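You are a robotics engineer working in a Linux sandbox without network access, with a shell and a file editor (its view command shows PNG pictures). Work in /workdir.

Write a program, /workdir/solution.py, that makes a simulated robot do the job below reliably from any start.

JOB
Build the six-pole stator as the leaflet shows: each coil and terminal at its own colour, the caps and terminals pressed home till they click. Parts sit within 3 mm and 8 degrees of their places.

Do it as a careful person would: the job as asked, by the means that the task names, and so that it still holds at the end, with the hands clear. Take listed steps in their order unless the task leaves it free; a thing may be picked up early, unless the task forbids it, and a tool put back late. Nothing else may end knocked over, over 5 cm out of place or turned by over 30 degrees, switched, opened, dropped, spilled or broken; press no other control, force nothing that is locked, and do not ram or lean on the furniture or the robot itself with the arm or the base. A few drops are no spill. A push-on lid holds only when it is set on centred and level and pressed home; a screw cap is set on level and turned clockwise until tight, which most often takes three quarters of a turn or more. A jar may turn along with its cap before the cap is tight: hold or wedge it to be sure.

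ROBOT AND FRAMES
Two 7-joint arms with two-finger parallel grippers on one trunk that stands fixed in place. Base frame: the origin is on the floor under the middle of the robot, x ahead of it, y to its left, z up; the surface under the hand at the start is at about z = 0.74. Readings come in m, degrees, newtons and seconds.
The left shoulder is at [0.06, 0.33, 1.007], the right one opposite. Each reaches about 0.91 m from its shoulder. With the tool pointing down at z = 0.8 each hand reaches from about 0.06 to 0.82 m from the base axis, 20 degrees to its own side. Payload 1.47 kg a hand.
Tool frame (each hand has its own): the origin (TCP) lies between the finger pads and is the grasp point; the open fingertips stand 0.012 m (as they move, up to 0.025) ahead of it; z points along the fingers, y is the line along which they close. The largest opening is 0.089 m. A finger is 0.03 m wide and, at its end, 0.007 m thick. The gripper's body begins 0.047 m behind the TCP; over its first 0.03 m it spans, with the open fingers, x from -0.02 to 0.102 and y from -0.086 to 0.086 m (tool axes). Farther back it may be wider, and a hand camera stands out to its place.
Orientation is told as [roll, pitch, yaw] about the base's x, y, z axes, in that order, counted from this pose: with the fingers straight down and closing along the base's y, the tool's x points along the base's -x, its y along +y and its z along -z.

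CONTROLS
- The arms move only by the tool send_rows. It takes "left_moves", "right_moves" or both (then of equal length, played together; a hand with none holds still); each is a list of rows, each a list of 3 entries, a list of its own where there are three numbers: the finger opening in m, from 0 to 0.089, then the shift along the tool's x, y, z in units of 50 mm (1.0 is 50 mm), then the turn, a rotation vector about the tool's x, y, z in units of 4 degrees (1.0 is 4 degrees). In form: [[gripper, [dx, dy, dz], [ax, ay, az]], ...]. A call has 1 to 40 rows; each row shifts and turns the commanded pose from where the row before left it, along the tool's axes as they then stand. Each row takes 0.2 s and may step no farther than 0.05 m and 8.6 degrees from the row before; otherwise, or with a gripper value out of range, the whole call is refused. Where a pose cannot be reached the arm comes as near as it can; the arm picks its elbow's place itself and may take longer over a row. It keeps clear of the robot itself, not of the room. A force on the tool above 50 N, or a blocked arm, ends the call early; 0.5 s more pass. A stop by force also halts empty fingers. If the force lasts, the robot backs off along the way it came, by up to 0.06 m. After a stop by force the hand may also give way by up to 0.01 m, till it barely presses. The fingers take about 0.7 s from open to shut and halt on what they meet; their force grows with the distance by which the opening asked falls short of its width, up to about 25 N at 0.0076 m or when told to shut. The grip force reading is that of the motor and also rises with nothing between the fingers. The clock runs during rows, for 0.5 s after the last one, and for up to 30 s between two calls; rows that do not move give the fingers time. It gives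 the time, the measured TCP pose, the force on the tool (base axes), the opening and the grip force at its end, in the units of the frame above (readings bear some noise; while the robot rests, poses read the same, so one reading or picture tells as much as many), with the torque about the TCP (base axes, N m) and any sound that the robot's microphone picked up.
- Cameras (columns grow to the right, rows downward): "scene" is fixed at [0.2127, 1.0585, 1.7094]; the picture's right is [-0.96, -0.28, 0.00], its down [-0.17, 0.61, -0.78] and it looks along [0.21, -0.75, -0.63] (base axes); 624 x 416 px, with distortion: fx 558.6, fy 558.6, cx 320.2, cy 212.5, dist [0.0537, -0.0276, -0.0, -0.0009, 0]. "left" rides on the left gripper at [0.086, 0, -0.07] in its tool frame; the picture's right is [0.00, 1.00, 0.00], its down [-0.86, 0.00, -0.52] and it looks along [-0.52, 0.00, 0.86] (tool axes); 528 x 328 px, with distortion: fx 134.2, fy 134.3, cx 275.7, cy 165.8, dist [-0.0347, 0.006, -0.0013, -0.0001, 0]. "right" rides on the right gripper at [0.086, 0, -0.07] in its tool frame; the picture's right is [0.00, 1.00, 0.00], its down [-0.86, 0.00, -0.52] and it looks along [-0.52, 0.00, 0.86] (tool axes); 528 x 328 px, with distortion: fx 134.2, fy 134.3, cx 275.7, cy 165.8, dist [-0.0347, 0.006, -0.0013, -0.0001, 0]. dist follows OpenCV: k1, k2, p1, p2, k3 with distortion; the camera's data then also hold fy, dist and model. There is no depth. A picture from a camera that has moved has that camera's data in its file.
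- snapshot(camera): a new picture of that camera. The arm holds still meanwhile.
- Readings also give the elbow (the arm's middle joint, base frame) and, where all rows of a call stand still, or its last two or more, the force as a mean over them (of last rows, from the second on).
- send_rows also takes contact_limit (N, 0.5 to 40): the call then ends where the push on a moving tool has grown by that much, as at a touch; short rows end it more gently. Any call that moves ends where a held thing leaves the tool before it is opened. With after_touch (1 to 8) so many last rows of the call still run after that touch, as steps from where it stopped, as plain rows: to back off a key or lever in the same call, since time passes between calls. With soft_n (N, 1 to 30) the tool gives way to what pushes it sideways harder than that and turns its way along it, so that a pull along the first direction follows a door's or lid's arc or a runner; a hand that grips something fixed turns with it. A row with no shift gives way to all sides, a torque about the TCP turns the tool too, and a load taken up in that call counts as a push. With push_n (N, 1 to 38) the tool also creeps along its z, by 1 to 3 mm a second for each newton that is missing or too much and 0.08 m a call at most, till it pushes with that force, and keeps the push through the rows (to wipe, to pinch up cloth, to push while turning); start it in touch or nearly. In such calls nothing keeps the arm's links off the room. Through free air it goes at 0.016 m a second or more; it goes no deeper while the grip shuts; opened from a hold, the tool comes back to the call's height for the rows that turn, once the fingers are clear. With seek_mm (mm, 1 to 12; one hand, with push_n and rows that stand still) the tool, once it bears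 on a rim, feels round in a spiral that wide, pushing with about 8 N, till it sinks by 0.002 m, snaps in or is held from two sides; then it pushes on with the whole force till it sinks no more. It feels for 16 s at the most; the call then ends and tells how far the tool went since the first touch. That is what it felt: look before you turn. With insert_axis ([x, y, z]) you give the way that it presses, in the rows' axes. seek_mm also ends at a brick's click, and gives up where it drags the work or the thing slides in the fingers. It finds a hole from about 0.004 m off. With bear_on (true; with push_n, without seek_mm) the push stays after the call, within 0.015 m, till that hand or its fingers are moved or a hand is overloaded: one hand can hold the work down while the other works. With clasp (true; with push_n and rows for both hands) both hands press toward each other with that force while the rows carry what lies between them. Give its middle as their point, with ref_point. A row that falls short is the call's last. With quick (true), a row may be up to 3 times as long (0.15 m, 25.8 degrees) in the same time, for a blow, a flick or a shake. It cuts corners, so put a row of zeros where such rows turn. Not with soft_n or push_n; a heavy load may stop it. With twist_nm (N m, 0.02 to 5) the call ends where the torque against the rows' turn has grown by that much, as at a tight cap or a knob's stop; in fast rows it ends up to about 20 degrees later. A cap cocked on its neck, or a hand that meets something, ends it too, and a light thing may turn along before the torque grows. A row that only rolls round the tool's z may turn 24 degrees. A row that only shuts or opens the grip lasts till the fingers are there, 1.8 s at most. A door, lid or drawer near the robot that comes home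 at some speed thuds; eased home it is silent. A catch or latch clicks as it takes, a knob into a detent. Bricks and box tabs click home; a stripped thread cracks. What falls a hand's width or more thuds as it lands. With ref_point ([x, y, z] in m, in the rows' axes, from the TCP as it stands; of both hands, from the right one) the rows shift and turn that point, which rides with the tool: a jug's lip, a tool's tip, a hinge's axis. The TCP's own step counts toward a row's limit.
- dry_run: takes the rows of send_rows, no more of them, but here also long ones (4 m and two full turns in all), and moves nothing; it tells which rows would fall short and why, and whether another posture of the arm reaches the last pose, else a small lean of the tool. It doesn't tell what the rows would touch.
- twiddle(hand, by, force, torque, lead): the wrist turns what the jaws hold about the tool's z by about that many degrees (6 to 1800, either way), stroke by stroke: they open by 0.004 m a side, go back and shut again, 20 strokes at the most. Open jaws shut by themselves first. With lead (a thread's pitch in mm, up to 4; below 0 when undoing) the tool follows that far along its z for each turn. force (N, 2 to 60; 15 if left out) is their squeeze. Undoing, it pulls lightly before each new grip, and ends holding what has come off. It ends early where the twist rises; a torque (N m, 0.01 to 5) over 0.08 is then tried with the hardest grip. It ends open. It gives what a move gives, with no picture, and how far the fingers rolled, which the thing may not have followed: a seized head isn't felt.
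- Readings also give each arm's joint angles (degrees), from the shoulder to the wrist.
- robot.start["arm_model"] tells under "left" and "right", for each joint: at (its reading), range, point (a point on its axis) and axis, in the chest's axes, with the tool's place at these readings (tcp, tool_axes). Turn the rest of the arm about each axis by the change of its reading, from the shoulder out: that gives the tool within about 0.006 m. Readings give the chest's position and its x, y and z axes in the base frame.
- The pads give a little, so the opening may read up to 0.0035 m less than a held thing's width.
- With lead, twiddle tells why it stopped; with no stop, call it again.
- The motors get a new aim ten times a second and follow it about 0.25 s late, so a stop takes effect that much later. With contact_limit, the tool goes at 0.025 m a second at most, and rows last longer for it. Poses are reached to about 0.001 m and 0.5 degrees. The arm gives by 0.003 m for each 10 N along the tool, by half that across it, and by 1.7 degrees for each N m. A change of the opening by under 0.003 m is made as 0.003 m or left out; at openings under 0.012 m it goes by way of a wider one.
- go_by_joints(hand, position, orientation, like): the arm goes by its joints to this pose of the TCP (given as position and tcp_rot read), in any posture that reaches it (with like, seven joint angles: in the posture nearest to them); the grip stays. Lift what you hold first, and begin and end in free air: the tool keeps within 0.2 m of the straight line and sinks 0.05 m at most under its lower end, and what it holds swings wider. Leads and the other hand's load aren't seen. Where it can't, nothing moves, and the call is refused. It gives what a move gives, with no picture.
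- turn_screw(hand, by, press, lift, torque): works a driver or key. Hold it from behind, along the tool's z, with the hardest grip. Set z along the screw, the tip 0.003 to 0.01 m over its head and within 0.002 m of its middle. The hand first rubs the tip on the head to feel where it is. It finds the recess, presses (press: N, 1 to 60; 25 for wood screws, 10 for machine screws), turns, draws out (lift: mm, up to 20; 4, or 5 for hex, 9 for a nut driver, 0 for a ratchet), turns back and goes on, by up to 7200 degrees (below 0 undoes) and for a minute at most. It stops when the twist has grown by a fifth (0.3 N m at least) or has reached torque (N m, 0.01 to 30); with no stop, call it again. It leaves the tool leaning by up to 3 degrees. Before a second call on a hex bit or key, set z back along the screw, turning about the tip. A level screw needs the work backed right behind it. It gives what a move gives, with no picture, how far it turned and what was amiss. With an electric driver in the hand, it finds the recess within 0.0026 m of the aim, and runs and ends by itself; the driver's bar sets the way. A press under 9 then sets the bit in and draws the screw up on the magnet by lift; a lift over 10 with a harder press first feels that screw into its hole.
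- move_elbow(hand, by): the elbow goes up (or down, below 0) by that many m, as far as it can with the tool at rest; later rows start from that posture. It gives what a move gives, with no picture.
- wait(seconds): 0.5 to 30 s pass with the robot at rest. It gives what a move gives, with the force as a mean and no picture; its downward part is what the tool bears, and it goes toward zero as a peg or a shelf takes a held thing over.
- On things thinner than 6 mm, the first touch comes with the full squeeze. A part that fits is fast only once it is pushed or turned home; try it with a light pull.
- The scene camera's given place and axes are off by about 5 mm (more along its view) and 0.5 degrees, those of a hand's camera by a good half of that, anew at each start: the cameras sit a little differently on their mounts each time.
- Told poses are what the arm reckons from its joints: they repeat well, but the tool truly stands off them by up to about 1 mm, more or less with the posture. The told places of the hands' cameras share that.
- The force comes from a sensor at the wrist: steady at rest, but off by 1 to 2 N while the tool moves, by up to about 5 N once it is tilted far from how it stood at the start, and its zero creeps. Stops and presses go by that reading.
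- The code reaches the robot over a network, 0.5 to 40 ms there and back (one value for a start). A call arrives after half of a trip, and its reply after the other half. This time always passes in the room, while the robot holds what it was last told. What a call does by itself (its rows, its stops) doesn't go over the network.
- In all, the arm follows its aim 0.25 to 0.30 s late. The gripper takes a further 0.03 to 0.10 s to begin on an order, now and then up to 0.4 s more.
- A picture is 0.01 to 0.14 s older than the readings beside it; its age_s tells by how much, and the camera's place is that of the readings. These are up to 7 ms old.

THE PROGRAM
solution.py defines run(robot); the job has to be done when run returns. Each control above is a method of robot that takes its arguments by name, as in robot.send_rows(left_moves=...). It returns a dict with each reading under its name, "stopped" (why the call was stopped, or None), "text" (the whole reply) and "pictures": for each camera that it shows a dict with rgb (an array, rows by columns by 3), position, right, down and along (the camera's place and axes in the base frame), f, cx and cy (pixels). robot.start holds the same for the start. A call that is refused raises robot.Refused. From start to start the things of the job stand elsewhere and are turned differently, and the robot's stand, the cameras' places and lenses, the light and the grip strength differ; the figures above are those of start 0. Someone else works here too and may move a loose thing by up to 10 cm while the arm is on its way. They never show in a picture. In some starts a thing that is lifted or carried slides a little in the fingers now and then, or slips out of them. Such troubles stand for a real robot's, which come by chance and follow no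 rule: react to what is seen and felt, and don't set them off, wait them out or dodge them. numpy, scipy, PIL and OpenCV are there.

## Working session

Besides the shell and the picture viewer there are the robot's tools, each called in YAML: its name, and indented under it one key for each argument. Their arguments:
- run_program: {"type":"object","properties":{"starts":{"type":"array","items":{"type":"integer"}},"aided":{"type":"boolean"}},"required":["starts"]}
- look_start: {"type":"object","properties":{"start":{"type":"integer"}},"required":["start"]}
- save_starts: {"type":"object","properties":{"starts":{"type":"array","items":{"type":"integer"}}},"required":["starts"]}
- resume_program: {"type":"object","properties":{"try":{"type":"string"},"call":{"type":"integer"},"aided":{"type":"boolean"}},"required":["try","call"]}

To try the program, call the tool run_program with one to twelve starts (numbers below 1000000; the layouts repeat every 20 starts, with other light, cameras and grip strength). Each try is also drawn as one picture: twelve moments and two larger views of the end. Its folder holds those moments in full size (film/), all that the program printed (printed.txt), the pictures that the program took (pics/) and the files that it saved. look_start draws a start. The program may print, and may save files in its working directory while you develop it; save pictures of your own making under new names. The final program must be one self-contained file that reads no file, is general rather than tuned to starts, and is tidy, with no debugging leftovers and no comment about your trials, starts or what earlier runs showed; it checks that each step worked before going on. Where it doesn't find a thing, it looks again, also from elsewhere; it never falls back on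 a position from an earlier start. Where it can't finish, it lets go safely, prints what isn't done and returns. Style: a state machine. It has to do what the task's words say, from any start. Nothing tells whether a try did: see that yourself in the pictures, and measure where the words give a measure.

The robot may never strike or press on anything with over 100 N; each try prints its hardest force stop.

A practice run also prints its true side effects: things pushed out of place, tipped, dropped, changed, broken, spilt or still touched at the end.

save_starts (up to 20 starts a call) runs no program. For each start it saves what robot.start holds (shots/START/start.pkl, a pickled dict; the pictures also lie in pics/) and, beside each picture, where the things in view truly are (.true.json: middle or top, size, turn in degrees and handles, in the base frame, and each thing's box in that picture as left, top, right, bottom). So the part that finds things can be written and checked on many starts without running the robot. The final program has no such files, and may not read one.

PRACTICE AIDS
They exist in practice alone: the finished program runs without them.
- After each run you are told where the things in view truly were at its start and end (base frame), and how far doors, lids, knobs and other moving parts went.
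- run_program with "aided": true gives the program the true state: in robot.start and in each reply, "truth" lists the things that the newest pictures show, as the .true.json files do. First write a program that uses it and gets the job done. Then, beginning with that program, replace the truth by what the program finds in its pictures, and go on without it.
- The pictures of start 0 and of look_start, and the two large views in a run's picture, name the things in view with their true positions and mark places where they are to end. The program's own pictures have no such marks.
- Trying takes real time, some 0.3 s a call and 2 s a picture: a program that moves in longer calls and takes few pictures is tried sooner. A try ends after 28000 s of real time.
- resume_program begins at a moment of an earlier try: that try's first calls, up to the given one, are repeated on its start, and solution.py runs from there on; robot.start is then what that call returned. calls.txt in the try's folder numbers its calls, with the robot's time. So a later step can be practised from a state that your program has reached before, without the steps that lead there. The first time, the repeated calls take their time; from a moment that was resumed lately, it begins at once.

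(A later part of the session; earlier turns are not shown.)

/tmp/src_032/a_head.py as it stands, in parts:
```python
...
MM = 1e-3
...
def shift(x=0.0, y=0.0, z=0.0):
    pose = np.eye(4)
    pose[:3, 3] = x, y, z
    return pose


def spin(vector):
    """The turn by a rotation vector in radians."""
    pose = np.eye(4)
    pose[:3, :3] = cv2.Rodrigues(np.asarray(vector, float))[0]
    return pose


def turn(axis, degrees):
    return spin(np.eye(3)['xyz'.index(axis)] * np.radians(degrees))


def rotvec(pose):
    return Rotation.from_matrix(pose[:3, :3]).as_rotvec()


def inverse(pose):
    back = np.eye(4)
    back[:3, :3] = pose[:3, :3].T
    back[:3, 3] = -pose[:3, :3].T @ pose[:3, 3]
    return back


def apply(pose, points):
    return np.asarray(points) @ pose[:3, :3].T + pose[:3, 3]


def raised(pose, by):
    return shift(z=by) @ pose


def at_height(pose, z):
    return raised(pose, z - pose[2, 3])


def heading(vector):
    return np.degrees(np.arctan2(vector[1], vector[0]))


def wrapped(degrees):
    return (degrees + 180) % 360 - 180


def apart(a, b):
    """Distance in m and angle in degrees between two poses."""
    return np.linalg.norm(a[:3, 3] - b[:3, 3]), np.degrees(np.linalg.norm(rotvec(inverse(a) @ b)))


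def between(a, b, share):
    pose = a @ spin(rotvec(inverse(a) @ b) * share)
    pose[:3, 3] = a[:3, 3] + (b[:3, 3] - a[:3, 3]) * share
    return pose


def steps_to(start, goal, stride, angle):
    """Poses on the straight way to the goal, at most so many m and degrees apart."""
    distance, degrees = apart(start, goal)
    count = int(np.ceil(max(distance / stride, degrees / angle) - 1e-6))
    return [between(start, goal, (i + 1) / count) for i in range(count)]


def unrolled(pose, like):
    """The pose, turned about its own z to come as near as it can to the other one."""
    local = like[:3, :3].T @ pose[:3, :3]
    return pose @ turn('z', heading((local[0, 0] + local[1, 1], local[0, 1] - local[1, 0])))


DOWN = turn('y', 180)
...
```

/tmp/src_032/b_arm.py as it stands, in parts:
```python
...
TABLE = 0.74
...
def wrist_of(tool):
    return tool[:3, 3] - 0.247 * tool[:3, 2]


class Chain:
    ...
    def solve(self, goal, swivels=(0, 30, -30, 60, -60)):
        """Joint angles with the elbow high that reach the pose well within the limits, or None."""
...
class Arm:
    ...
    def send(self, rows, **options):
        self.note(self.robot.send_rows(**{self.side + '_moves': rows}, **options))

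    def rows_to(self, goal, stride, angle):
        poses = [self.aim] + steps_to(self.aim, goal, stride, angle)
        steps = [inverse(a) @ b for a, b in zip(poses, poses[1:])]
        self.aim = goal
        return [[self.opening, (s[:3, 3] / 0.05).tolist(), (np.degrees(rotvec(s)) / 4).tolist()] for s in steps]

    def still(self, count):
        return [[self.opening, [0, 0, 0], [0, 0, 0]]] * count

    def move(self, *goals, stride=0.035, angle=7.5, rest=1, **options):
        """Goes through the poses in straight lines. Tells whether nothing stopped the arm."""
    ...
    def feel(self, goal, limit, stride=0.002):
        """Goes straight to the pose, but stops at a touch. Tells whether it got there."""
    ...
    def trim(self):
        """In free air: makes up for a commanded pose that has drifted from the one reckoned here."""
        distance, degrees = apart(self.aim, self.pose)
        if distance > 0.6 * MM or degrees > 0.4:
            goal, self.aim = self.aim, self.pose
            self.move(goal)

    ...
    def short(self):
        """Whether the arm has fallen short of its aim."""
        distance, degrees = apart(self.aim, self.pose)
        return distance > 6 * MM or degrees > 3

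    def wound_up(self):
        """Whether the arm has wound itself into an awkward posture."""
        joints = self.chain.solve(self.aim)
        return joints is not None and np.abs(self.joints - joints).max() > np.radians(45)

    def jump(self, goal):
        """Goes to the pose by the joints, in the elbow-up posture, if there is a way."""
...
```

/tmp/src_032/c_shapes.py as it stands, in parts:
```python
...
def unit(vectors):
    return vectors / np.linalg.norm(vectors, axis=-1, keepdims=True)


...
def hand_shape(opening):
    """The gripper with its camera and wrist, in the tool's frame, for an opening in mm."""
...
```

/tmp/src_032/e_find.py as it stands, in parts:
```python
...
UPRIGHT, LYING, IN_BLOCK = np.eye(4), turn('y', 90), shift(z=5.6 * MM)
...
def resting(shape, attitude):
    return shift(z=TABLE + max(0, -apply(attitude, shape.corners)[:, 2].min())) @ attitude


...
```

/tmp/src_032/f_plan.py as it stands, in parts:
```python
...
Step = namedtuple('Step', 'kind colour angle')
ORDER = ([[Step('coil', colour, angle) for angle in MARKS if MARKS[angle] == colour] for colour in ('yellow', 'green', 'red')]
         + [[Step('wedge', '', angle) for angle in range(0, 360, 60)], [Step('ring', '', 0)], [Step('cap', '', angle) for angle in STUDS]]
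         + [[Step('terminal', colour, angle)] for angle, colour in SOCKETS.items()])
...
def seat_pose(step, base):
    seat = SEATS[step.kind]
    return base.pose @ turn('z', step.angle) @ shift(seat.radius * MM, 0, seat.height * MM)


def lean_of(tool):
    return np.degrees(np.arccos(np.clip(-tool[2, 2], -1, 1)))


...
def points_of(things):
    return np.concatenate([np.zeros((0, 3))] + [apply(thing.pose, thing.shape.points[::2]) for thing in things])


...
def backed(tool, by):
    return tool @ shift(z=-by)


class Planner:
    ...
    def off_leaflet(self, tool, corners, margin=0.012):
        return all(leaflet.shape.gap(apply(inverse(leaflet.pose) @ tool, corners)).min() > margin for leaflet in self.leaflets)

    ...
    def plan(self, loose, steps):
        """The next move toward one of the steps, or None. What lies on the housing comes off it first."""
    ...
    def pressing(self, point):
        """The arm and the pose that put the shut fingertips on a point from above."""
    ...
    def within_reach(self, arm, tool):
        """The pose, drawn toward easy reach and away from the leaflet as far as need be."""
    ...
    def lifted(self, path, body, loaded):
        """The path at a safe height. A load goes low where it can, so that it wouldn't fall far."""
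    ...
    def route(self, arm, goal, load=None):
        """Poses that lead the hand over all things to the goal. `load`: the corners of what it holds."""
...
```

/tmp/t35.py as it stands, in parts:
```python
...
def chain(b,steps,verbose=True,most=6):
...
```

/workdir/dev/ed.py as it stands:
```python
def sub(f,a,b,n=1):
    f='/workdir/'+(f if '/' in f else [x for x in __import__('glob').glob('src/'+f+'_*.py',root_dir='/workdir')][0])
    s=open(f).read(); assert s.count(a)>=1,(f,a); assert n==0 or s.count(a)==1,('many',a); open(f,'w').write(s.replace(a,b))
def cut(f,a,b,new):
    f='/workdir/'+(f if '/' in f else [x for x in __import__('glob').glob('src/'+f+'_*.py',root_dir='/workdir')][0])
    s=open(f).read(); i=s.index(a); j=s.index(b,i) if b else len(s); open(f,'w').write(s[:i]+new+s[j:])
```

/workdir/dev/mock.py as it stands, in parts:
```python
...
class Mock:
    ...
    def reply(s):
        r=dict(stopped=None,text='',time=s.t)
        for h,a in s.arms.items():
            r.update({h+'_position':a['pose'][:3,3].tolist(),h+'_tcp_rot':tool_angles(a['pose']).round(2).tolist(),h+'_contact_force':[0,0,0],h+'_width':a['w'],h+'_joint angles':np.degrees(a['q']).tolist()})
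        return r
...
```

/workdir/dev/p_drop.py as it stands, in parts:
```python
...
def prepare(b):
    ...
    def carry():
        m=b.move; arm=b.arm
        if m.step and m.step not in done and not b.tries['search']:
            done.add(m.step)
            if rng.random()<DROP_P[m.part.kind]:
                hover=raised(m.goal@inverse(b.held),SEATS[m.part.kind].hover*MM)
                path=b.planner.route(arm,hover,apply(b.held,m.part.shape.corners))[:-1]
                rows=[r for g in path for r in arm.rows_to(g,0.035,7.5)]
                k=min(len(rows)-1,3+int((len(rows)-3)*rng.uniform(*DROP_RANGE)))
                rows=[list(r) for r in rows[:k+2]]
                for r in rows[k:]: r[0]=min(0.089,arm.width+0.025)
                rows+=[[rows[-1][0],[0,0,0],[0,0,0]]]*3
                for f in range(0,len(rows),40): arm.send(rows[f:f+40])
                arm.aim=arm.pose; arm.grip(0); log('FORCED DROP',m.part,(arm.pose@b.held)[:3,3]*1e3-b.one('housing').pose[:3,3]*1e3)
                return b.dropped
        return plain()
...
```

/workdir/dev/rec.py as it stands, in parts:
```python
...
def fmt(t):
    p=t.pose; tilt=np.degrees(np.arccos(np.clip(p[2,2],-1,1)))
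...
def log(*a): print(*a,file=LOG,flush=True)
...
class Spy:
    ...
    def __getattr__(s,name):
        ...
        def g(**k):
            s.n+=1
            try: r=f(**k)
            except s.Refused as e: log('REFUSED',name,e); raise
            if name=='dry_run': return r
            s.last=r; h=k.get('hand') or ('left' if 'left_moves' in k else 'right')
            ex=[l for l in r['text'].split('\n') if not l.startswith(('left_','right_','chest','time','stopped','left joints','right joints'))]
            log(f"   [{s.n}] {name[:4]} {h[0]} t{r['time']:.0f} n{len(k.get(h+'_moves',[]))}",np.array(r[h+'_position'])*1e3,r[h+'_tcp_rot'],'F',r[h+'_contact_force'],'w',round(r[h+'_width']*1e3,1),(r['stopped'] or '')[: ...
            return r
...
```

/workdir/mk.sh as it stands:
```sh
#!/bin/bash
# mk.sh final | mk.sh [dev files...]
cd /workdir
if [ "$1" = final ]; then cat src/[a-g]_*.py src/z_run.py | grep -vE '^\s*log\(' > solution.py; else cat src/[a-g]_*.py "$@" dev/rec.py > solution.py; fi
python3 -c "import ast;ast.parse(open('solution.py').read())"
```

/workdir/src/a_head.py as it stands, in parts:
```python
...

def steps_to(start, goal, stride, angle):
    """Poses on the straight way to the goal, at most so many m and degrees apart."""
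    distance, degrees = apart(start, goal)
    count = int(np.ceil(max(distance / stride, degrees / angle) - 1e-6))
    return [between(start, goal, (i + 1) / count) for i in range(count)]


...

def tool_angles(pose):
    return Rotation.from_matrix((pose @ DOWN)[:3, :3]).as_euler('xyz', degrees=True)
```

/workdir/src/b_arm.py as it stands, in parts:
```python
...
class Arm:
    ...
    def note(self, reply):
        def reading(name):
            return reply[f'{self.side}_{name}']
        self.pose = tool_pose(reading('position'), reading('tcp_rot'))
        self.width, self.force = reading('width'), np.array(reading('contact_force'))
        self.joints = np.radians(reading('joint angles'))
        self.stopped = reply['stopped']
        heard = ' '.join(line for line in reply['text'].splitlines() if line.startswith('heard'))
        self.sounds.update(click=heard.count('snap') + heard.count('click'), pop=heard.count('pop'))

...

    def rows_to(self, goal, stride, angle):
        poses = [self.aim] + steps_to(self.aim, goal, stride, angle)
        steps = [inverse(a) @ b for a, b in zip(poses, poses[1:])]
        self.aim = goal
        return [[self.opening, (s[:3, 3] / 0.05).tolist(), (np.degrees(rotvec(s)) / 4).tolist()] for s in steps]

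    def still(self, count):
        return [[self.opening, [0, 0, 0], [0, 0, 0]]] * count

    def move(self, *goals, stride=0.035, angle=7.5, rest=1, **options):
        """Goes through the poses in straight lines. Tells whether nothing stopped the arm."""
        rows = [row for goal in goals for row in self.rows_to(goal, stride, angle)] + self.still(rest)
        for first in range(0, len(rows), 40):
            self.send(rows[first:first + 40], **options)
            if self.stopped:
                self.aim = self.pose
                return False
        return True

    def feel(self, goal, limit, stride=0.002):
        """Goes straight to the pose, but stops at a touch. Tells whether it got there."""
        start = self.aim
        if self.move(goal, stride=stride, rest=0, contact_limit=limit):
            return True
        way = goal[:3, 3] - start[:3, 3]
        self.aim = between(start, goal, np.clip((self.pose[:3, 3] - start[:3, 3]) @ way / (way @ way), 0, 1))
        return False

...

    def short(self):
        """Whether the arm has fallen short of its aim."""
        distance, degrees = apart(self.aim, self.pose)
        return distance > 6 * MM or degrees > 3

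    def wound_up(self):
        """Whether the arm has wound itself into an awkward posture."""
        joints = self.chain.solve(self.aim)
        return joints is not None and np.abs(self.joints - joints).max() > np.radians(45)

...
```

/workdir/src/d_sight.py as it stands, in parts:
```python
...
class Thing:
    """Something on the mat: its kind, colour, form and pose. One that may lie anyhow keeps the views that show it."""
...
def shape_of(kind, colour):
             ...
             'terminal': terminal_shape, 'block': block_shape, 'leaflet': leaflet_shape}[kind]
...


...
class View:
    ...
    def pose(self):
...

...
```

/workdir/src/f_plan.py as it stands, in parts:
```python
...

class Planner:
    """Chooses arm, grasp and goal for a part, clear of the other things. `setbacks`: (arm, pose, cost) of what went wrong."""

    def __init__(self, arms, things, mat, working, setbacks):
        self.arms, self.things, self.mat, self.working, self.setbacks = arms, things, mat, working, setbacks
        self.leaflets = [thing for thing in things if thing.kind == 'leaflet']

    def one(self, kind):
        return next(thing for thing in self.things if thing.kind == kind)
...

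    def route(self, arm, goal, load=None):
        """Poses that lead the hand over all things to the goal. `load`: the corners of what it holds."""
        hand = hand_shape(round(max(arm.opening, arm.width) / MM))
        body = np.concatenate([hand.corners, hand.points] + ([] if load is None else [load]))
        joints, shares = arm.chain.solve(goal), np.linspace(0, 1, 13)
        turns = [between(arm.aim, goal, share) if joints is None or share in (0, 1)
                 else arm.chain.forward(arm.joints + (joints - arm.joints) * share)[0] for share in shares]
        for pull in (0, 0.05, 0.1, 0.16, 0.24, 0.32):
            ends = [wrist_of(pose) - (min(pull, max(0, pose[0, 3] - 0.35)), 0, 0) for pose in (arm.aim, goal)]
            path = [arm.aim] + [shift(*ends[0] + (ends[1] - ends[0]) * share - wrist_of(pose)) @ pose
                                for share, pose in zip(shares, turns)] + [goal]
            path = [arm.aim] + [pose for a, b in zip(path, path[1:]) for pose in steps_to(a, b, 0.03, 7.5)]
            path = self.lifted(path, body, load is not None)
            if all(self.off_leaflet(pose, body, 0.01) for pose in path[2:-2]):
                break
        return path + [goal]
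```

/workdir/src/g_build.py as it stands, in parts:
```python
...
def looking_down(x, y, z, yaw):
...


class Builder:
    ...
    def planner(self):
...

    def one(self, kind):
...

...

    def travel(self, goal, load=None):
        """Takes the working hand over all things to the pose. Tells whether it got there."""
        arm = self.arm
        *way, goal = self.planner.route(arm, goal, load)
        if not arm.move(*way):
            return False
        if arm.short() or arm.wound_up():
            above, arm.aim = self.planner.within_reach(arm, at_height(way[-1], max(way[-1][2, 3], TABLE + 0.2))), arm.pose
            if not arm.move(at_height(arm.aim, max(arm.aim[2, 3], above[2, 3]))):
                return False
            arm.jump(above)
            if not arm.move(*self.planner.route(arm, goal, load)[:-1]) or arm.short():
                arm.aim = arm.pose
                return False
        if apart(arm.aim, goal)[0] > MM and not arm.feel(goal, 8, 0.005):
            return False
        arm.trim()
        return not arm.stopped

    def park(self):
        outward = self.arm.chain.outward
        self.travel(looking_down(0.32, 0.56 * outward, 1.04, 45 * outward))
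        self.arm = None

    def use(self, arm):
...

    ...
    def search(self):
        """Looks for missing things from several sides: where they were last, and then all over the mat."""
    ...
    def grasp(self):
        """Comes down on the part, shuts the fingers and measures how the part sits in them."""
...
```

```bash
cd /workdir; cp -r src /tmp/src_033; cat > dev/p_routes.py <<'EOF'

# ---- dev: route testbed
def variants(P,arm,goal,load):
    hand=hand_shape(round(max(arm.opening,arm.width)/MM)); body=np.concatenate([hand.corners,hand.points]+([] if load is None else [load]))
    start=arm.aim; ups=[unrolled(DOWN,p) for p in (start,goal)]; leans=[rotvec(p@inverse(u)) for p,u in zip((start,goal),ups)]
    twist=wrapped(heading(ups[1][:3,0])-heading(ups[0][:3,0])); joints=arm.chain.solve(goal)
    ch=np.degrees(joints-arm.joints) if joints is not None else np.zeros(7); expected=arm.chain.sense*(ch[0]-ch[4]-ch[6])
    twists=sorted((twist,twist-360*np.sign(twist)),key=lambda t:abs(t-expected)); out={'old':P.route(arm,goal,load)}
    sh=arm.chain.shoulder
    for name in 'dpu':
        for k,tw in enumerate(twists):
            for pull in (0,0.05,0.1,0.16,0.24,0.32):
                path=[start]
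                for s in np.linspace(0,1,13):
                    a,b,c=(1-s,s,s) if name!='u' else (max(0,1-3*s),max(0,3*s-2),np.clip(3*s-1,0,1))
                    R=spin(leans[0]*a+leans[1]*b)@turn('z',tw*c)@ups[0]
                    ref=(lambda p:p[:3,3]) if name=='u' else wrist_of
                    ends=[ref(p)-(min(pull,max(0,p[0,3]-0.35)),0,0) for p in (start,goal)]
                    p=shift(*ends[0]+(ends[1]-ends[0])*c-ref(R))@R
                    if name!='d':
                        w=(wrist_of(p)-sh)[:2]; r=np.linalg.norm(w); p=shift(*w/r*np.clip(0.32-r,0,0.6*min(s,1-s)))@p
                    path.append(p)
                path.append(goal); path=[start]+[q for a,b in zip(path,path[1:]) for q in steps_to(a,b,0.03,7.5)]
                path=P.lifted(path,body,load is not None)
                if all(P.off_leaflet(q,body,0.01) for q in path[2:-2]): break
            out[name+str(k)]=path+[goal]
    return out,twists,expected
def feasible(arm,path):
    pts=[arm.aim]+[path[i] for i in np.unique(np.linspace(0,len(path)-1,min(len(path),40)).round().astype(int))]
    steps=[inverse(a)@b for a,b in zip(pts,pts[1:])]
    rows=[[arm.opening,(s[:3,3]/0.05).tolist(),(np.degrees(rotvec(s))/4).tolist()] for s in steps]
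    t=_time.time()
    try: r=arm.robot.dry_run(**{arm.side+'_moves':rows})['text']
    except arm.robot.Refused as e: r='REF '+str(e)
    return r,_time.time()-t
def prepare(b):
    def test():
        rng=np.random.default_rng(int(abs(b.cameras[b.arms[0]].focal[0])*1000)); H=b.one('housing'); real=list(b.things)
        virt=[Thing('ring','',seat_pose(Step('ring','',0),H))]+[Thing('cap','',seat_pose(s,H)) for s in ORDER[5]]
        def go(tag,goal,load):
            arm=b.arm; V,tw,ex=variants(b.planner,arm,goal,load); res={k:feasible(arm,p) for k,p in V.items()}
            ok={k:r[0].startswith('every') for k,r in res.items()}; j0=np.degrees(arm.joints).round()
            pick=next((k for k in ('p0','u0','p1','u1','d0','d1') if ok[k]),None); done=None
            if pick:
                done=arm.move(*V[pick][:-1]) and not arm.short()
            j1=np.degrees(arm.joints).round(); q=arm.chain.solve(goal); wound=arm.wound_up(); jumped=None
            if not pick or not done or wound:
                above=b.planner.within_reach(arm,at_height(goal,max(goal[2,3],TABLE+0.2))); arm.aim=arm.pose
                arm.move(at_height(arm.aim,max(arm.aim[2,3],above[2,3]))); arm.jump(above); jumped=apart(arm.pose,above)[1]<3
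                if not jumped and not done:
                    home=looking_down(0.42,0.25*arm.chain.outward,1.0,0); arm.jump(home); h=apart(arm.pose,home)[1]<3; arm.jump(above); jumped=('home',h,apart(arm.pose,above)[1]<3)
            reach=None
            if apart(arm.pose,goal)[1]<3:
                reach=feasible(arm,[goal])[0][:90]
                if reach.startswith('every'): arm.feel(goal,8,0.01); reach=True
            log('ROUTE',tag,arm.side[0],''.join(k+' ' if v else '-- ' for k,v in ok.items()),'|',pick,done,'wound',wound,'jump',jumped,'reach',reach,'| lean',round(lean_of(V['old'][0])),round(lean_of(goal)),round(max(map(lean_of,V['old']))),'j0',j0,'j1',j1,'q',None if q is None else np.degrees(q).round(),'tw',np.round(tw),round(ex),'dt',round(sum(r[1] for r in res.values()),1),'elbow',round(b.robot.last[arm.side+'_elbow'][2],2))
            for k,r in res.items():
                if not ok[k]: log('   WHY',k,r[0][:200])
            return reach is True
        for n in range(45):
            step=ORDER[6+n%3][0]; b.things=real+virt+[Thing('terminal',s[0].colour,seat_pose(s[0],virt[0])) for s in ORDER[6:6+n%3]]
            pts=points_of(real)[:,:2]
            while True:
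                xy=H.pose[:2,3]+(rng.uniform(-0.22,0.15),rng.uniform(-0.42,0.02))
                if xy[0]>b.mat[0][0]+0.03 and xy[1]>b.mat[0][1]+0.03 and np.linalg.norm(pts-xy,axis=1).min()>0.05 and np.linalg.norm(xy-H.pose[:2,3])>0.11: break
            part=Thing('terminal',step.colour,shift(*xy)@turn('z',rng.uniform(0,360))@resting(shape_of('terminal',step.colour),LYING)); b.things.append(part); b.setbacks=[]
            m=b.planner.plan([part],[step])
            if m is None: log('NOPLAN',fmt(part)); continue
            b.use(m.arm); arm=m.arm; arm.opening=m.opening; tool=part.pose@m.grasp.tool
            log('CASE',n,fmt(part),bool(m.step),round(m.cost,1))
            if not go('appr',raised(backed(tool,0.04),0.055),None): continue
            if not (arm.feel(backed(tool,0.04),6,0.02) and arm.feel(raised(tool,0.003),6,0.02)) or arm.short(): log('DOWNFAIL'); arm.aim=arm.pose; arm.move(raised(arm.aim,0.1)); continue
            arm.opening=0.014; arm.move(raised(tool,0.02)); b.things.remove(part)
            if go('carr',raised(m.goal@m.grasp.tool,0.02 if m.step else 0.015),apply(inverse(m.grasp.tool),part.shape.corners)):
                arm.move(raised(backed(arm.aim,0.04),0.015))
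                if m.step:
                    a2,t2=b.planner.pressing(apply(m.goal,(0,0,0.037))); b.use(a2); a2.opening=0; go('pres',raised(t2,0.012),None)
            else: arm.aim=arm.pose; arm.move(raised(arm.aim,0.05))
        return b.finish
    b.choose=test; test.__name__='choose'
EOF
./mk.sh dev/p_routes.py; cat dev/surv.py | head -30; cat dev/mock.py | head -50
```

```text
"""surv.py RUN...: replays the survey's last stage and compares with the recorded world"""
exec(open('/workdir/dev/lib.py').read())
for run in sys.argv[1:]:
    S,cams=load(run); st=pickle.load(open(f'/workdir/runs/{run}/start.pkl','rb')); w=pickle.load(open(f'/workdir/runs/{run}/world.pkl','rb'))
    b=Builder(type('R',(),dict(start=st))); b.mat=w['mat']; W=[Thing(*t) for t in w['things']]; b.things=[t for t in W if t.kind=='housing']
    for h in cams: cams[h].error=w['errors'][h]
    views=[view(S,cams,i) for i,s in enumerate(S) if s['tag']=='survey']; t0=time.time(); b.add(views,False); bad=[]
    for t in W:
        d=[(np.linalg.norm(t.centre-o.centre),apart(unrolled(o.pose,t.pose) if t.kind in ROUND else o.pose,t.pose)[1]) for o in b.things if (o.kind,o.colour)==(t.kind,t.colour)]
        if not d or min(d)[0]>0.002 or min(d)[1]>5: bad.append((str(t),d and (round(min(d)[0]*1e3,1),round(min(d)[1]))))
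    print(run,len(W),len(b.things),bad,f'{time.time()-t0:.0f}s',flush=True)
    b.arm=b.arms[1]; b.planner.plan(b.loose_parts(),b.open_steps())
"""kinematic mock robot with a flat-shaded renderer; no physics"""
exec(open('/workdir/dev/lib.py').read())
RGB=dict(mat=(90,125,165),dark=(32,32,34),grey=(125,130,135),white=(200,205,210),cream=(160,160,125),wood=(180,150,115),brass=(170,150,70),track=(160,120,95),wire=(110,45,42),red=(190,50,52),green=(60,140,92),yellow=(210,180,55))
class Mock:
    class Refused(Exception): pass
    def __init__(s,start,things):
        s.start=start; s.things=things; s.t=0; s.arms={}
        for h in('left','right'):
            a=Arm(s,h,Counter()); s.arms[h]=dict(chain=a.chain,pose=a.pose,q=a.joints,w=0.0888,cam=Camera(start['pictures'][h],a.pose))
    def reply(s):
        r=dict(stopped=None,text='',time=s.t)
        for h,a in s.arms.items():
            r.update({h+'_position':a['pose'][:3,3].tolist(),h+'_tcp_rot':tool_angles(a['pose']).round(2).tolist(),h+'_contact_force':[0,0,0],h+'_width':a['w'],h+'_joint angles':np.degrees(a['q']).tolist()})
        return r
    def send_rows(s,left_moves=None,right_moves=None,**k):
        h='left' if left_moves else 'right'; a=s.arms[h]; rows=left_moves or right_moves; assert 1<=len(rows)<=40
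        for w,d,r in rows:
            assert np.linalg.norm(d)<=1 and np.linalg.norm(r)<=2.15 and 0<=w<=.089
            a['pose']=a['pose']@shift(*np.array(d)*.05)@spin(np.radians(np.array(r)*4)); a['w']=w; s.t+=.2
            q=a['chain'].follow(a['q'],a['pose'])
            if q is None or not a['chain'].allows(q): s.bad=getattr(s,'bad',0)+1
            if q is not None: a['q']=q
        return s.reply()
    def go_by_joints(s,hand,position,orientation,like=None):
        a=s.arms[hand]; a['pose']=tool_pose(position,orientation); a['q']=np.radians(like); s.jumps=getattr(s,'jumps',0)+1; return s.reply()
    def snapshot(s,camera):
        a=s.arms[camera]; c=a['cam']; P=a['pose']@c.mount; pic=dict(s.start['pictures'][camera],position=P[:3,3],right=P[:3,0],down=P[:3,1],along=P[:3,2])
        v=View(c,pic,a['w']); v.hide_behind(s.things); im=np.array([RGB[k] for k in COLOURS],float)[v.known]*np.exp(c.mat-np.log(np.array(RGB['mat'])+6.))
        pic['rgb']=cv2.GaussianBlur(im.reshape(v.rgb.shape),(0,0),.6).clip(0,255).astype(np.uint8); return dict(pictures={camera:pic})
```

run_program:
  starts: [213,199]
  aided: true

```text
start 213: the program ran to its end; ended at 1493 s after 968 calls; force stops 0; side effects: none; picture: runs/034_start213/film.png
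truly, at the start (base frame, m): yellow-topped pole coil middle [0.306, -0.012, 0.774], turned -32.0 degrees; green-topped pole coil middle [0.495, 0.195, 0.774], turned 124.0 degrees; red-topped pole coil middle [0.436, 0.364, 0.774], turned -164.0 degrees; yellow-topped pole coil middle [0.474, 0.122, 0.774], turned 98.0 degrees; green-topped pole coil middle [0.413, 0.212, 0.774], turned -102.0 degrees; red-topped pole coil middle [0.599, 0.27, 0.774], turned 61.0 degrees; cream pole wedge middle [0.669, 0.27, 0.774], turned 142.0 degrees; cream pole wedge middle [0.617, -0.03, 0.774], turned -63.0 degrees; cream pole wedge middle [0.375, 0.093, 0.774], turned -17.0 degrees; cream pole wedge middle [0.36, -0.002, 0.774], turned -162.0 degrees; cream pole wedge middle [0.463, 0.284, 0.774], turned -125.0 degrees; cream pole wedge middle [0.293, 0.185, 0.774], turned 164.0 degrees; black connection ring middle [0.557, -0.245, 0.747], turned 107.0 degrees; white push cap middle [0.478, -0.45, 0.747], turned 147.0 degrees; white push cap middle [0.391, -0.35, 0.747], turned -26.0 degrees; white push cap middle [0.439, -0.304, 0.747], turned -95.0 degrees
truly, at the end (base frame, m): yellow-topped pole coil middle [0.306, -0.012, 0.774], turned -32.0 degrees; yellow-topped pole coil middle [0.474, 0.122, 0.774], turned 98.0 degrees; red-topped pole coil middle [0.599, 0.27, 0.774], turned 61.0 degrees; cream pole wedge middle [0.669, 0.27, 0.774], turned 142.0 degrees; cream pole wedge middle [0.617, -0.03, 0.774], turned -63.0 degrees; cream pole wedge middle [0.375, 0.093, 0.774], turned -17.0 degrees; cream pole wedge middle [0.36, -0.002, 0.774], turned -162.0 degrees; cream pole wedge middle [0.293, 0.185, 0.774], turned 164.0 degrees; black connection ring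 middle [0.557, -0.245, 0.747], turned 107.0 degrees; white push cap middle [0.478, -0.45, 0.747], turned 147.0 degrees; white push cap middle [0.391, -0.35, 0.747], turned -26.0 degrees; white push cap middle [0.439, -0.304, 0.747], turned -95.0 degrees; yellow phase terminal middle [0.31, -0.33, 0.747], turned -30.0 degrees; green phase terminal middle [0.415, -0.16, 0.747], turned 148.0 degrees; red phase terminal middle [0.404, -0.235, 0.747], turned 43.0 degrees
Not done: yellow coil at 90 degrees, yellow coil at 270 degrees, green coil at 150 degrees, green coil at 330 degrees, red coil at 30 degrees, red coil at 210 degrees, wedge at 0 degrees, wedge at 60 degrees, wedge at 120 degrees, wedge at 180 degrees, wedge at 240 degrees, wedge at 300 degrees, ring at 0 degrees, cap at 0 degrees, cap at 112 degrees, cap at -112 degrees, red terminal at 210 degrees, green terminal at 180 degrees, yellow terminal at 150 degrees

start 199: the program ran to its end; ended at 1456 s after 1399 calls; force stops 0; side effects: none; picture: runs/034_start199/film.png
truly, at the start (base frame, m): yellow-topped pole coil middle [0.448, 0.226, 0.774], turned 58.0 degrees; green-topped pole coil middle [0.641, 0.22, 0.774], turned 126.0 degrees; red-topped pole coil middle [0.427, 0.296, 0.774], turned -19.0 degrees; yellow-topped pole coil middle [0.547, 0.197, 0.774], turned -42.0 degrees; green-topped pole coil middle [0.351, 0.217, 0.774], turned -45.0 degrees; red-topped pole coil middle [0.505, 0.401, 0.774], turned 88.0 degrees; cream pole wedge middle [0.535, 0.334, 0.774], turned -94.0 degrees; cream pole wedge middle [0.378, 0.384, 0.774], turned -27.0 degrees; cream pole wedge middle [0.653, 0.135, 0.774], turned -134.0 degrees; cream pole wedge middle [0.421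, 0.507, 0.774], turned 23.0 degrees; cream pole wedge middle [0.607, 0.294, 0.774], turned -37.0 degrees; cream pole wedge middle [0.738, 0.338, 0.774], turned 125.0 degrees; black connection ring middle [0.564, -0.14, 0.747], turned -11.0 degrees; white push cap middle [0.582, -0.295, 0.747], turned -174.0 degrees; white push cap middle [0.448, -0.368, 0.747], turned 151.0 degrees; white push cap middle [0.675, -0.301, 0.747], turned 41.0 degrees
truly, at the end (base frame, m): yellow-topped pole coil middle [0.448, 0.226, 0.774], turned 58.0 degrees; green-topped pole coil middle [0.641, 0.22, 0.774], turned 126.0 degrees; red-topped pole coil middle [0.427, 0.296, 0.774], turned -19.0 degrees; yellow-topped pole coil middle [0.547, 0.197, 0.774], turned -42.0 degrees; green-topped pole coil middle [0.351, 0.217, 0.774], turned -45.0 degrees; red-topped pole coil middle [0.505, 0.401, 0.774], turned 88.0 degrees; cream pole wedge middle [0.535, 0.334, 0.774], turned -94.0 degrees; cream pole wedge middle [0.378, 0.384, 0.774], turned -27.0 degrees; cream pole wedge middle [0.653, 0.135, 0.774], turned -134.0 degrees; cream pole wedge middle [0.421, 0.507, 0.774], turned 23.0 degrees; cream pole wedge middle [0.607, 0.294, 0.774], turned -37.0 degrees; cream pole wedge middle [0.738, 0.338, 0.774], turned 125.0 degrees; black connection ring middle [0.613, -0.192, 0.747], turned -13.0 degrees; white push cap middle [0.582, -0.295, 0.747], turned -174.0 degrees; white push cap middle [0.448, -0.368, 0.747], turned 151.0 degrees; white push cap middle [0.675, -0.301, 0.747], turned 41.0 degrees
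Not done: yellow coil at 90 degrees, yellow coil at 270 degrees, green coil at 150 degrees, green coil at 330 degrees, red coil at 30 degrees, red coil at 210 degrees, wedge at 0 degrees, wedge at 60 degrees, wedge at 120 degrees, wedge at 180 degrees, wedge at 240 degrees, wedge at 300 degrees, ring at 0 degrees, cap at 0 degrees, cap at 112 degrees, cap at -112 degrees, red terminal at 210 degrees, green terminal at 180 degrees, yellow terminal at 150 degrees
```

```bash
cd /workdir; for s in 213 199; do echo == $s; grep -c "^ROUTE" runs/034_start$s/log.txt; grep -E "NOPLAN|DOWNFAIL|Traceback" runs/034_start$s/log.txt | cut -c1-100; grep "^ROUTE" runs/034_start$s/log.txt | sed -E 's/ \| lean.*//' | cut -c7- | sort | uniq -c | sort -rn | cut -c1-170; done
```

```text
== 213
76
NOPLAN green terminal     588.0  -380.0   7.0 yaw  -91.4 tilt  90.0
NOPLAN green terminal     346.8  -100.8   7.0 yaw   81.7 tilt  90.0
NOPLAN green terminal     345.4  -415.0   7.0 yaw  169.2 tilt  90.0
NOPLAN green terminal     609.1  -407.4   7.0 yaw  106.0 tilt  90.0
NOPLAN green terminal     299.1  -388.7   7.0 yaw  -23.9 tilt  90.0
NOPLAN green terminal     286.4  -408.3   7.0 yaw  146.5 tilt  90.0
NOPLAN green terminal     604.8  -447.4   7.0 yaw  -60.1 tilt  90.0
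NOPLAN green terminal     490.5  -345.8   7.0 yaw -148.7 tilt  90.0
NOPLAN green terminal     489.4  -330.1   7.0 yaw  -11.9 tilt  90.0
NOPLAN green terminal     353.6  -101.1   7.0 yaw  -63.5 tilt  90.0
NOPLAN green terminal     414.4  -403.1   7.0 yaw    3.0 tilt  90.0
NOPLAN green terminal     585.5  -441.7   7.0 yaw  -56.4 tilt  90.0
NOPLAN green terminal     528.6  -391.3   7.0 yaw -102.6 tilt  90.0
NOPLAN green terminal     301.8  -422.8   7.0 yaw  -58.9 tilt  90.0
NOPLAN green terminal     402.3  -446.8   7.0 yaw  -46.1 tilt  90.0
     17 carr r old d0 -- p0 -- u0 --  | p0 True wound False jump None reach True
     15 pres r old d0 -- p0 -- u0 --  | p0 True wound False jump None reach True
     14 appr r old d0 -- p0 -- u0 --  | p0 True wound False jump None reach True
      6 carr r old d0 d1 p0 p1 u0 u1  | p0 True wound False jump None reach True
      6 appr r old d0 d1 p0 p1 u0 u1  | p0 True wound False jump None reach True
      5 appr r old d0 -- p0 -- u0 --  | p0 True wound True jump True reach True
      4 carr r old d0 -- p0 -- u0 --  | p0 True wound True jump True reach True
      4 appr r old d0 d1 p0 p1 u0 u1  | p0 True wound True jump True reach True
      2 carr r old d0 d1 p0 p1 u0 u1  | p0 True wound True jump True reach True
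      1 pres r old d0 -- p0 -- u0 --  | p0 True wound True jump True reach True
      1 carr r old -- d1 -- p1 u0 u1  | u0 True wound True jump True reach True
      1 appr r old d0 d1 p0 p1 u0 --  | p0 True wound False jump None reach True
== 199
113
DOWNFAIL
DOWNFAIL
     28 carr r old d0 -- p0 -- u0 --  | p0 True wound False jump None reach True
     21 appr r old d0 -- p0 -- u0 --  | p0 True wound False jump None reach True
     20 pres r old d0 -- p0 -- u0 --  | p0 True wound False jump None reach True
     11 appr r old d0 d1 p0 p1 u0 u1  | p0 True wound False jump None reach True
      7 appr r old d0 -- p0 -- u0 --  | p0 True wound True jump True reach True
      6 carr r old d0 d1 p0 p1 u0 u1  | p0 True wound False jump None reach True
      6 carr r old d0 -- p0 -- u0 --  | p0 True wound True jump True reach True
      4 appr r old d0 d1 p0 p1 u0 --  | p0 True wound False jump None reach True
      3 pres r old d0 d1 p0 p1 u0 u1  | p0 True wound False jump None reach True
      2 pres r old d0 -- p0 -- u0 --  | p0 True wound True jump True reach True
      1 carr r old d0 d1 p0 p1 u0 u1  | p0 True wound True jump True reach True
      1 carr r old d0 -- p0 p1 u0 u1  | p0 True wound False jump None reach True
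      1 carr r old -- d1 -- p1 u0 u1  | u0 True wound False jump None reach True
      1 appr r old d0 d1 p0 p1 u0 u1  | p0 True wound True jump True reach True
      1 appr r old d0 d1 p0 p1 u0 --  | p0 True wound True jump True reach True
```

```bash
cd /workdir; grep -hE -B1 -A4 "^ROUTE .* old -- |^ROUTE.*d0 -- p0 p1" runs/034_start*/log.txt | grep -E "ROUTE|WHY (d0|p0)" | cut -c1-330; grep -B5 DOWNFAIL runs/034_start199/log.txt | grep -v WHY | cut -c1-330; python3 - <<'EOF'
import re,glob,numpy as np
E=[];L=[];T=[]
for f in glob.glob('/workdir/runs/034_*/log.txt'):
    for l in open(f):
        if l.startswith('ROUTE'):
            E.append(float(l.split()[-1])); a,b,c=map(int,re.search(r'lean (\d+) (\d+) (\d+)',l).groups()); L.append(c-max(a,b)); T.append(float(l.split()[-3]))
print(sorted(E)[:10],sorted(L)[-15:],np.median(T))
EOF
```

```text
ROUTE carr r old d0 -- p0 p1 u0 u1  | p0 True wound False jump None reach True | lean 60 30 60 j0 [ -42.    4.    1.  165.   81.   61. -167.] j1 [ -7.  10.  23. 141.  70.  13.  79.] q [ 16.  11.   0. 140.  77.  16.  74.] tw [-183.  177.] -179 dt 0.6 elbow 1.28
ROUTE carr r old -- d1 -- p1 u0 u1  | u0 True wound False jump None reach True | lean 60 30 60 j0 [  18.    8.   -6.  158. -149.   47.  172.] j1 [ 10.   9.   6. 140.  73.  16.  77.] q [ 16.  11.   0. 140.  77.  16.  74.] tw [-116.  244.] -130 dt 0.8 elbow 1.28
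   WHY d0 right hand would fall short: row 24, 25 (row 24: joint 2, 7 at its end (1 is at the shoulder); short by 0.005 m and 6.0 degrees; another posture of the arm reaches the last pose)
   WHY p0 right hand would fall short: row 24, 25 (row 24: joint 2, 7 at its end (1 is at the shoulder); short by 0.005 m and 6.0 degrees; another posture of the arm reaches the last pose)
ROUTE carr r old -- d1 -- p1 u0 u1  | u0 True wound True jump True reach True | lean 60 30 60 j0 [ -26.   11.   38.  158. -123.   57.  162.] j1 [-38.  26.  47. 132.  14.   7. 122.] q [ 11.  20.   0. 127.  66.  19.  83.] tw [-96. 264.] -72 dt 1.2 elbow 1.26
   WHY d0 right hand would fall short: row 24, 25 (row 24: joint 2, 7 at its end (1 is at the shoulder); short by 0.008 m and 5.0 degrees; another posture of the arm reaches the last pose)
   WHY p0 right hand would fall short: row 25, 26 (row 25: joint 2, 7 at its end (1 is at the shoulder); short by 0.008 m and 5.0 degrees; another posture of the arm reaches the last pose)
CASE 21 red terminal       668.9  -242.8   7.0 yaw -147.9 tilt  90.0 False 9.1
   [697] send r t782 n15 [ 689.9 -229.7  862.7] [0.1, 0.0, 32.3] F [0.2, 0.2, 0.3] w 28.0 
ROUTE appr r old d0 d1 p0 p1 u0 u1  | p0 True wound False jump None reach True | lean 0 0 1 j0 [ -3.  17.  20. 124.  -9.  40. 143.] j1 [  0.  39.  13.  80.  -9.  62. 162.] q [  9.  39.  -0.  80.  -0.  62. 157.] tw [-28. 332.] -10 dt 1.0 elbow 1.2
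   [699] send r t784 n3 [ 690.2 -229.2  807.9] [0.1, 0.0, 32.3] F [0.0, 0.0, 0.2] w 28.0 
   [700] send r t787 n2 [ 690.1 -229.4  774.1] [0.1, 0.0, 32.3] F [0.2, 0.0, 1.0] w 28.0 stopped in row 2 (right hand): the force on the tool changed
DOWNFAIL
--
   [1112] send r t1180 n3 [ 619.8 -226.4  805.8] [-0.1, 30.2, 163.3] F [0.2, 0.6, 0.0] w 28.0 
   [1113] send r t1182 n2 [ 634.4 -230.6  783.5] [-0.1, 30.2, 163.3] F [-0.3, 0.1, 0.8] w 28.0 stopped in row 2 (right hand): the force on the tool changed
DOWNFAIL
[1.07, 1.11, 1.13, 1.13, 1.14, 1.14, 1.14, 1.14, 1.15, 1.15] [1, 1, 1, 1, 1, 2, 2, 3, 3, 3, 3, 4, 4, 8, 9] 1.4
```

```bash
cd /workdir; cat > /tmp/e3.py <<'EOF'
exec(open('/workdir/dev/ed.py').read())
sub('a','''def steps_to(start, goal, stride, angle):
    """Poses on the straight way to the goal, at most so many m and degrees apart."""
    distance, degrees = apart(start, goal)
    count = int(np.ceil(max(distance / stride, degrees / angle) - 1e-6))
    return [between(start, goal, (i + 1) / count) for i in range(count)]
''','''def steps_along(path, stride, angle):
    """Poses on the straight ways from each pose to the next, at most so many m and degrees apart."""
    steps = []
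    for start, goal in zip(path, path[1:]):
        count = int(np.ceil(np.divide(apart(start, goal), (stride, angle)).max() - 1e-6))
        steps += [between(start, goal, (i + 1) / count) for i in range(count)]
    return steps
''')
sub('a','''def tool_angles(pose):''','''def straightened(tool):
    """The tool's pose with its lean taken out."""
    return shift(*tool[:3, 3]) @ unrolled(DOWN, tool)


def tool_angles(pose):''')
sub('b','''        self.stopped = reply['stopped']
''','''        self.stopped, self.short = reply['stopped'], 'out of reach' in reply['text']
''')
cut('b','    def rows_to(','    def still(','''    def rows_through(self, poses):
        steps = [inverse(a) @ b for a, b in zip([self.aim, *poses], poses)]
        return [[self.opening, (s[:3, 3] / 0.05).tolist(), (np.degrees(rotvec(s)) / 4).tolist()] for s in steps]

''')
cut('b','    def move(','    def feel(','''    def can_follow(self, path):
        """Asks whether the arm would reach all these poses, one after the other."""
        rows = self.rows_through(path[::-1][::len(path) // 40 + 1][::-1])
        return 'fall short' not in self.robot.dry_run(**{self.side + '_moves': rows})['text']

    def move(self, *goals, stride=0.035, angle=7.5, rest=1, **options):
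        """Goes through the poses in straight lines. Tells whether the arm got through."""
        rows = self.rows_through(steps_along([self.aim, *goals], stride, angle)) + self.still(rest)
        self.aim = goals[-1]
        for first in range(0, len(rows), 40):
            self.send(rows[first:first + 40], **options)
            if self.stopped or self.short:
                self.aim = self.pose
                return False
        return True

''')
cut('b','    def short(self):','    def wound_up(','''    def twists_to(self, goal):
        """The two turns about the vertical that lead to the pose, first the one that suits the joints better."""
        twist = wrapped(heading(straightened(goal)[:3, 0]) - heading(straightened(self.aim)[:3, 0]))
        joints = self.chain.solve(goal)
        best = 0 if joints is None else self.chain.sense * np.degrees(joints - self.joints) @ (1, 0, 0, 0, -1, 0, -1)
        return sorted((twist, twist - np.copysign(360, twist)), key=lambda degrees: abs(degrees - best))

''')
sub('f','''class Planner:''','''def sweep(start, goal, twist):
    """Poses from start to goal: the wrist goes straight, the lean changes evenly, and the hand turns by so many degrees."""
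    first, last = (rotvec(pose @ inverse(straightened(pose))) for pose in (start, goal))
    poses = []
    for share in np.linspace(0, 1, 13):
        pose = spin(first + (last - first) * share) @ turn('z', twist * share) @ straightened(start)
        poses.append(shift(*wrist_of(start) + (wrist_of(goal) - wrist_of(start)) * share - wrist_of(pose)) @ pose)
    return poses


def at_ease(arm, tool):
    """The tool's pose, straightened and far enough from the shoulder to turn freely."""
    away = tool[:2, 3] - arm.chain.shoulder[:2]
    return shift(*unit(away) * max(0, 0.34 - np.linalg.norm(away))) @ straightened(tool)


class Planner:''')
cut('f','    def route(',None,'''    def routes(self, arm, goal, load=None):
        """Yields paths that lead the hand over all things to the goal. `load`: the corners of what it holds."""
        hand = hand_shape(round(max(arm.opening, arm.width) / MM))
        body = np.concatenate([hand.corners, hand.points] + ([] if load is None else [load]))
        for twist, ends in itertools.product(arm.twists_to(goal), ((arm.aim, goal), (at_ease(arm, arm.aim), at_ease(arm, goal)))):
            for pull in (0, 0.05, 0.1, 0.16, 0.24, 0.32):
                pulled = [shift(-np.clip(pose[0, 3] - 0.35, 0, pull)) @ pose for pose in ends]
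                path = [arm.aim] + steps_along([arm.aim, *sweep(*pulled, twist), goal], 0.03, 7.5)
                path = self.lifted(path, body, load is not None)
                if all(self.off_leaflet(pose, body, 0.01) for pose in path[2:-2]):
                    break
            yield path + [goal]
''')
cut('g','    def travel(','    def park(','''    def travel(self, goal, load=None):
        """Takes the working hand over all things to the pose. Tells whether it got there.

        Where no path suits the arm's posture, it takes up a new one: above the goal, or else within easy reach.
        """
        arm = self.arm
        for relief in (goal, looking_down(0.42, 0.25 * arm.chain.outward, 1.0, 0), None):
            path = next(filter(arm.can_follow, self.planner.routes(arm, goal, load)), None)
            if path and arm.move(*path[:-1]) and not (relief is goal and arm.wound_up()):
                break
            if relief is None or (path and arm.stopped):
                return False
            above = self.planner.within_reach(arm, at_height(relief, max(relief[2, 3], TABLE + 0.2)))
            if not arm.move(at_height(arm.aim, max(arm.aim[2, 3], above[2, 3]))) and arm.stopped:
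                return False
            arm.jump(above)
        if apart(arm.aim, goal)[0] > MM and not arm.feel(goal, 8, 0.005):
            return False
        arm.trim()
        return not arm.stopped

''')
sub('dev/p_drop.py','''path=b.planner.route(arm,hover,apply(b.held,m.part.shape.corners))[:-1]
                rows=[r for g in path for r in arm.rows_to(g,0.035,7.5)]''','''path=next(b.planner.routes(arm,hover,apply(b.held,m.part.shape.corners)))[:-1]
                rows=arm.rows_through(steps_along([arm.aim,*path],0.035,7.5))''')
sub('dev/rec.py',"            if name=='dry_run': return r\n","            if name=='dry_run':\n                if not r['text'].startswith('every'): log(f'   [{s.n}] DRY',r['text'][:230])\n                return r\n")
EOF
python3 /tmp/e3.py; grep -n "steps_to\|rows_to\|\.short\|\.route(" src/*.py; diff <(sed -n '/def travel/,/def park/p' /tmp/src_033/g_build.py) /dev/null | head -20
```

```text
src/b_arm.py:95:        self.stopped, self.short = reply['stopped'], 'out of reach' in reply['text']
src/b_arm.py:120:            if self.stopped or self.short:
1,20d0
<     def travel(self, goal, load=None):
<         """Takes the working hand over all things to the pose. Tells whether it got there."""
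<         arm = self.arm
<         *way, goal = self.planner.route(arm, goal, load)
<         if not arm.move(*way):
<             return False
<         if arm.short() or arm.wound_up():
<             above, arm.aim = self.planner.within_reach(arm, at_height(way[-1], max(way[-1][2, 3], TABLE + 0.2))), arm.pose
<             if not arm.move(at_height(arm.aim, max(arm.aim[2, 3], above[2, 3]))):
<                 return False
<             arm.jump(above)
<             if not arm.move(*self.planner.route(arm, goal, load)[:-1]) or arm.short():
<                 arm.aim = arm.pose
<                 return False
<         if apart(arm.aim, goal)[0] > MM and not arm.feel(goal, 8, 0.005):
<             return False
<         arm.trim()
<         return not arm.stopped
< 
```

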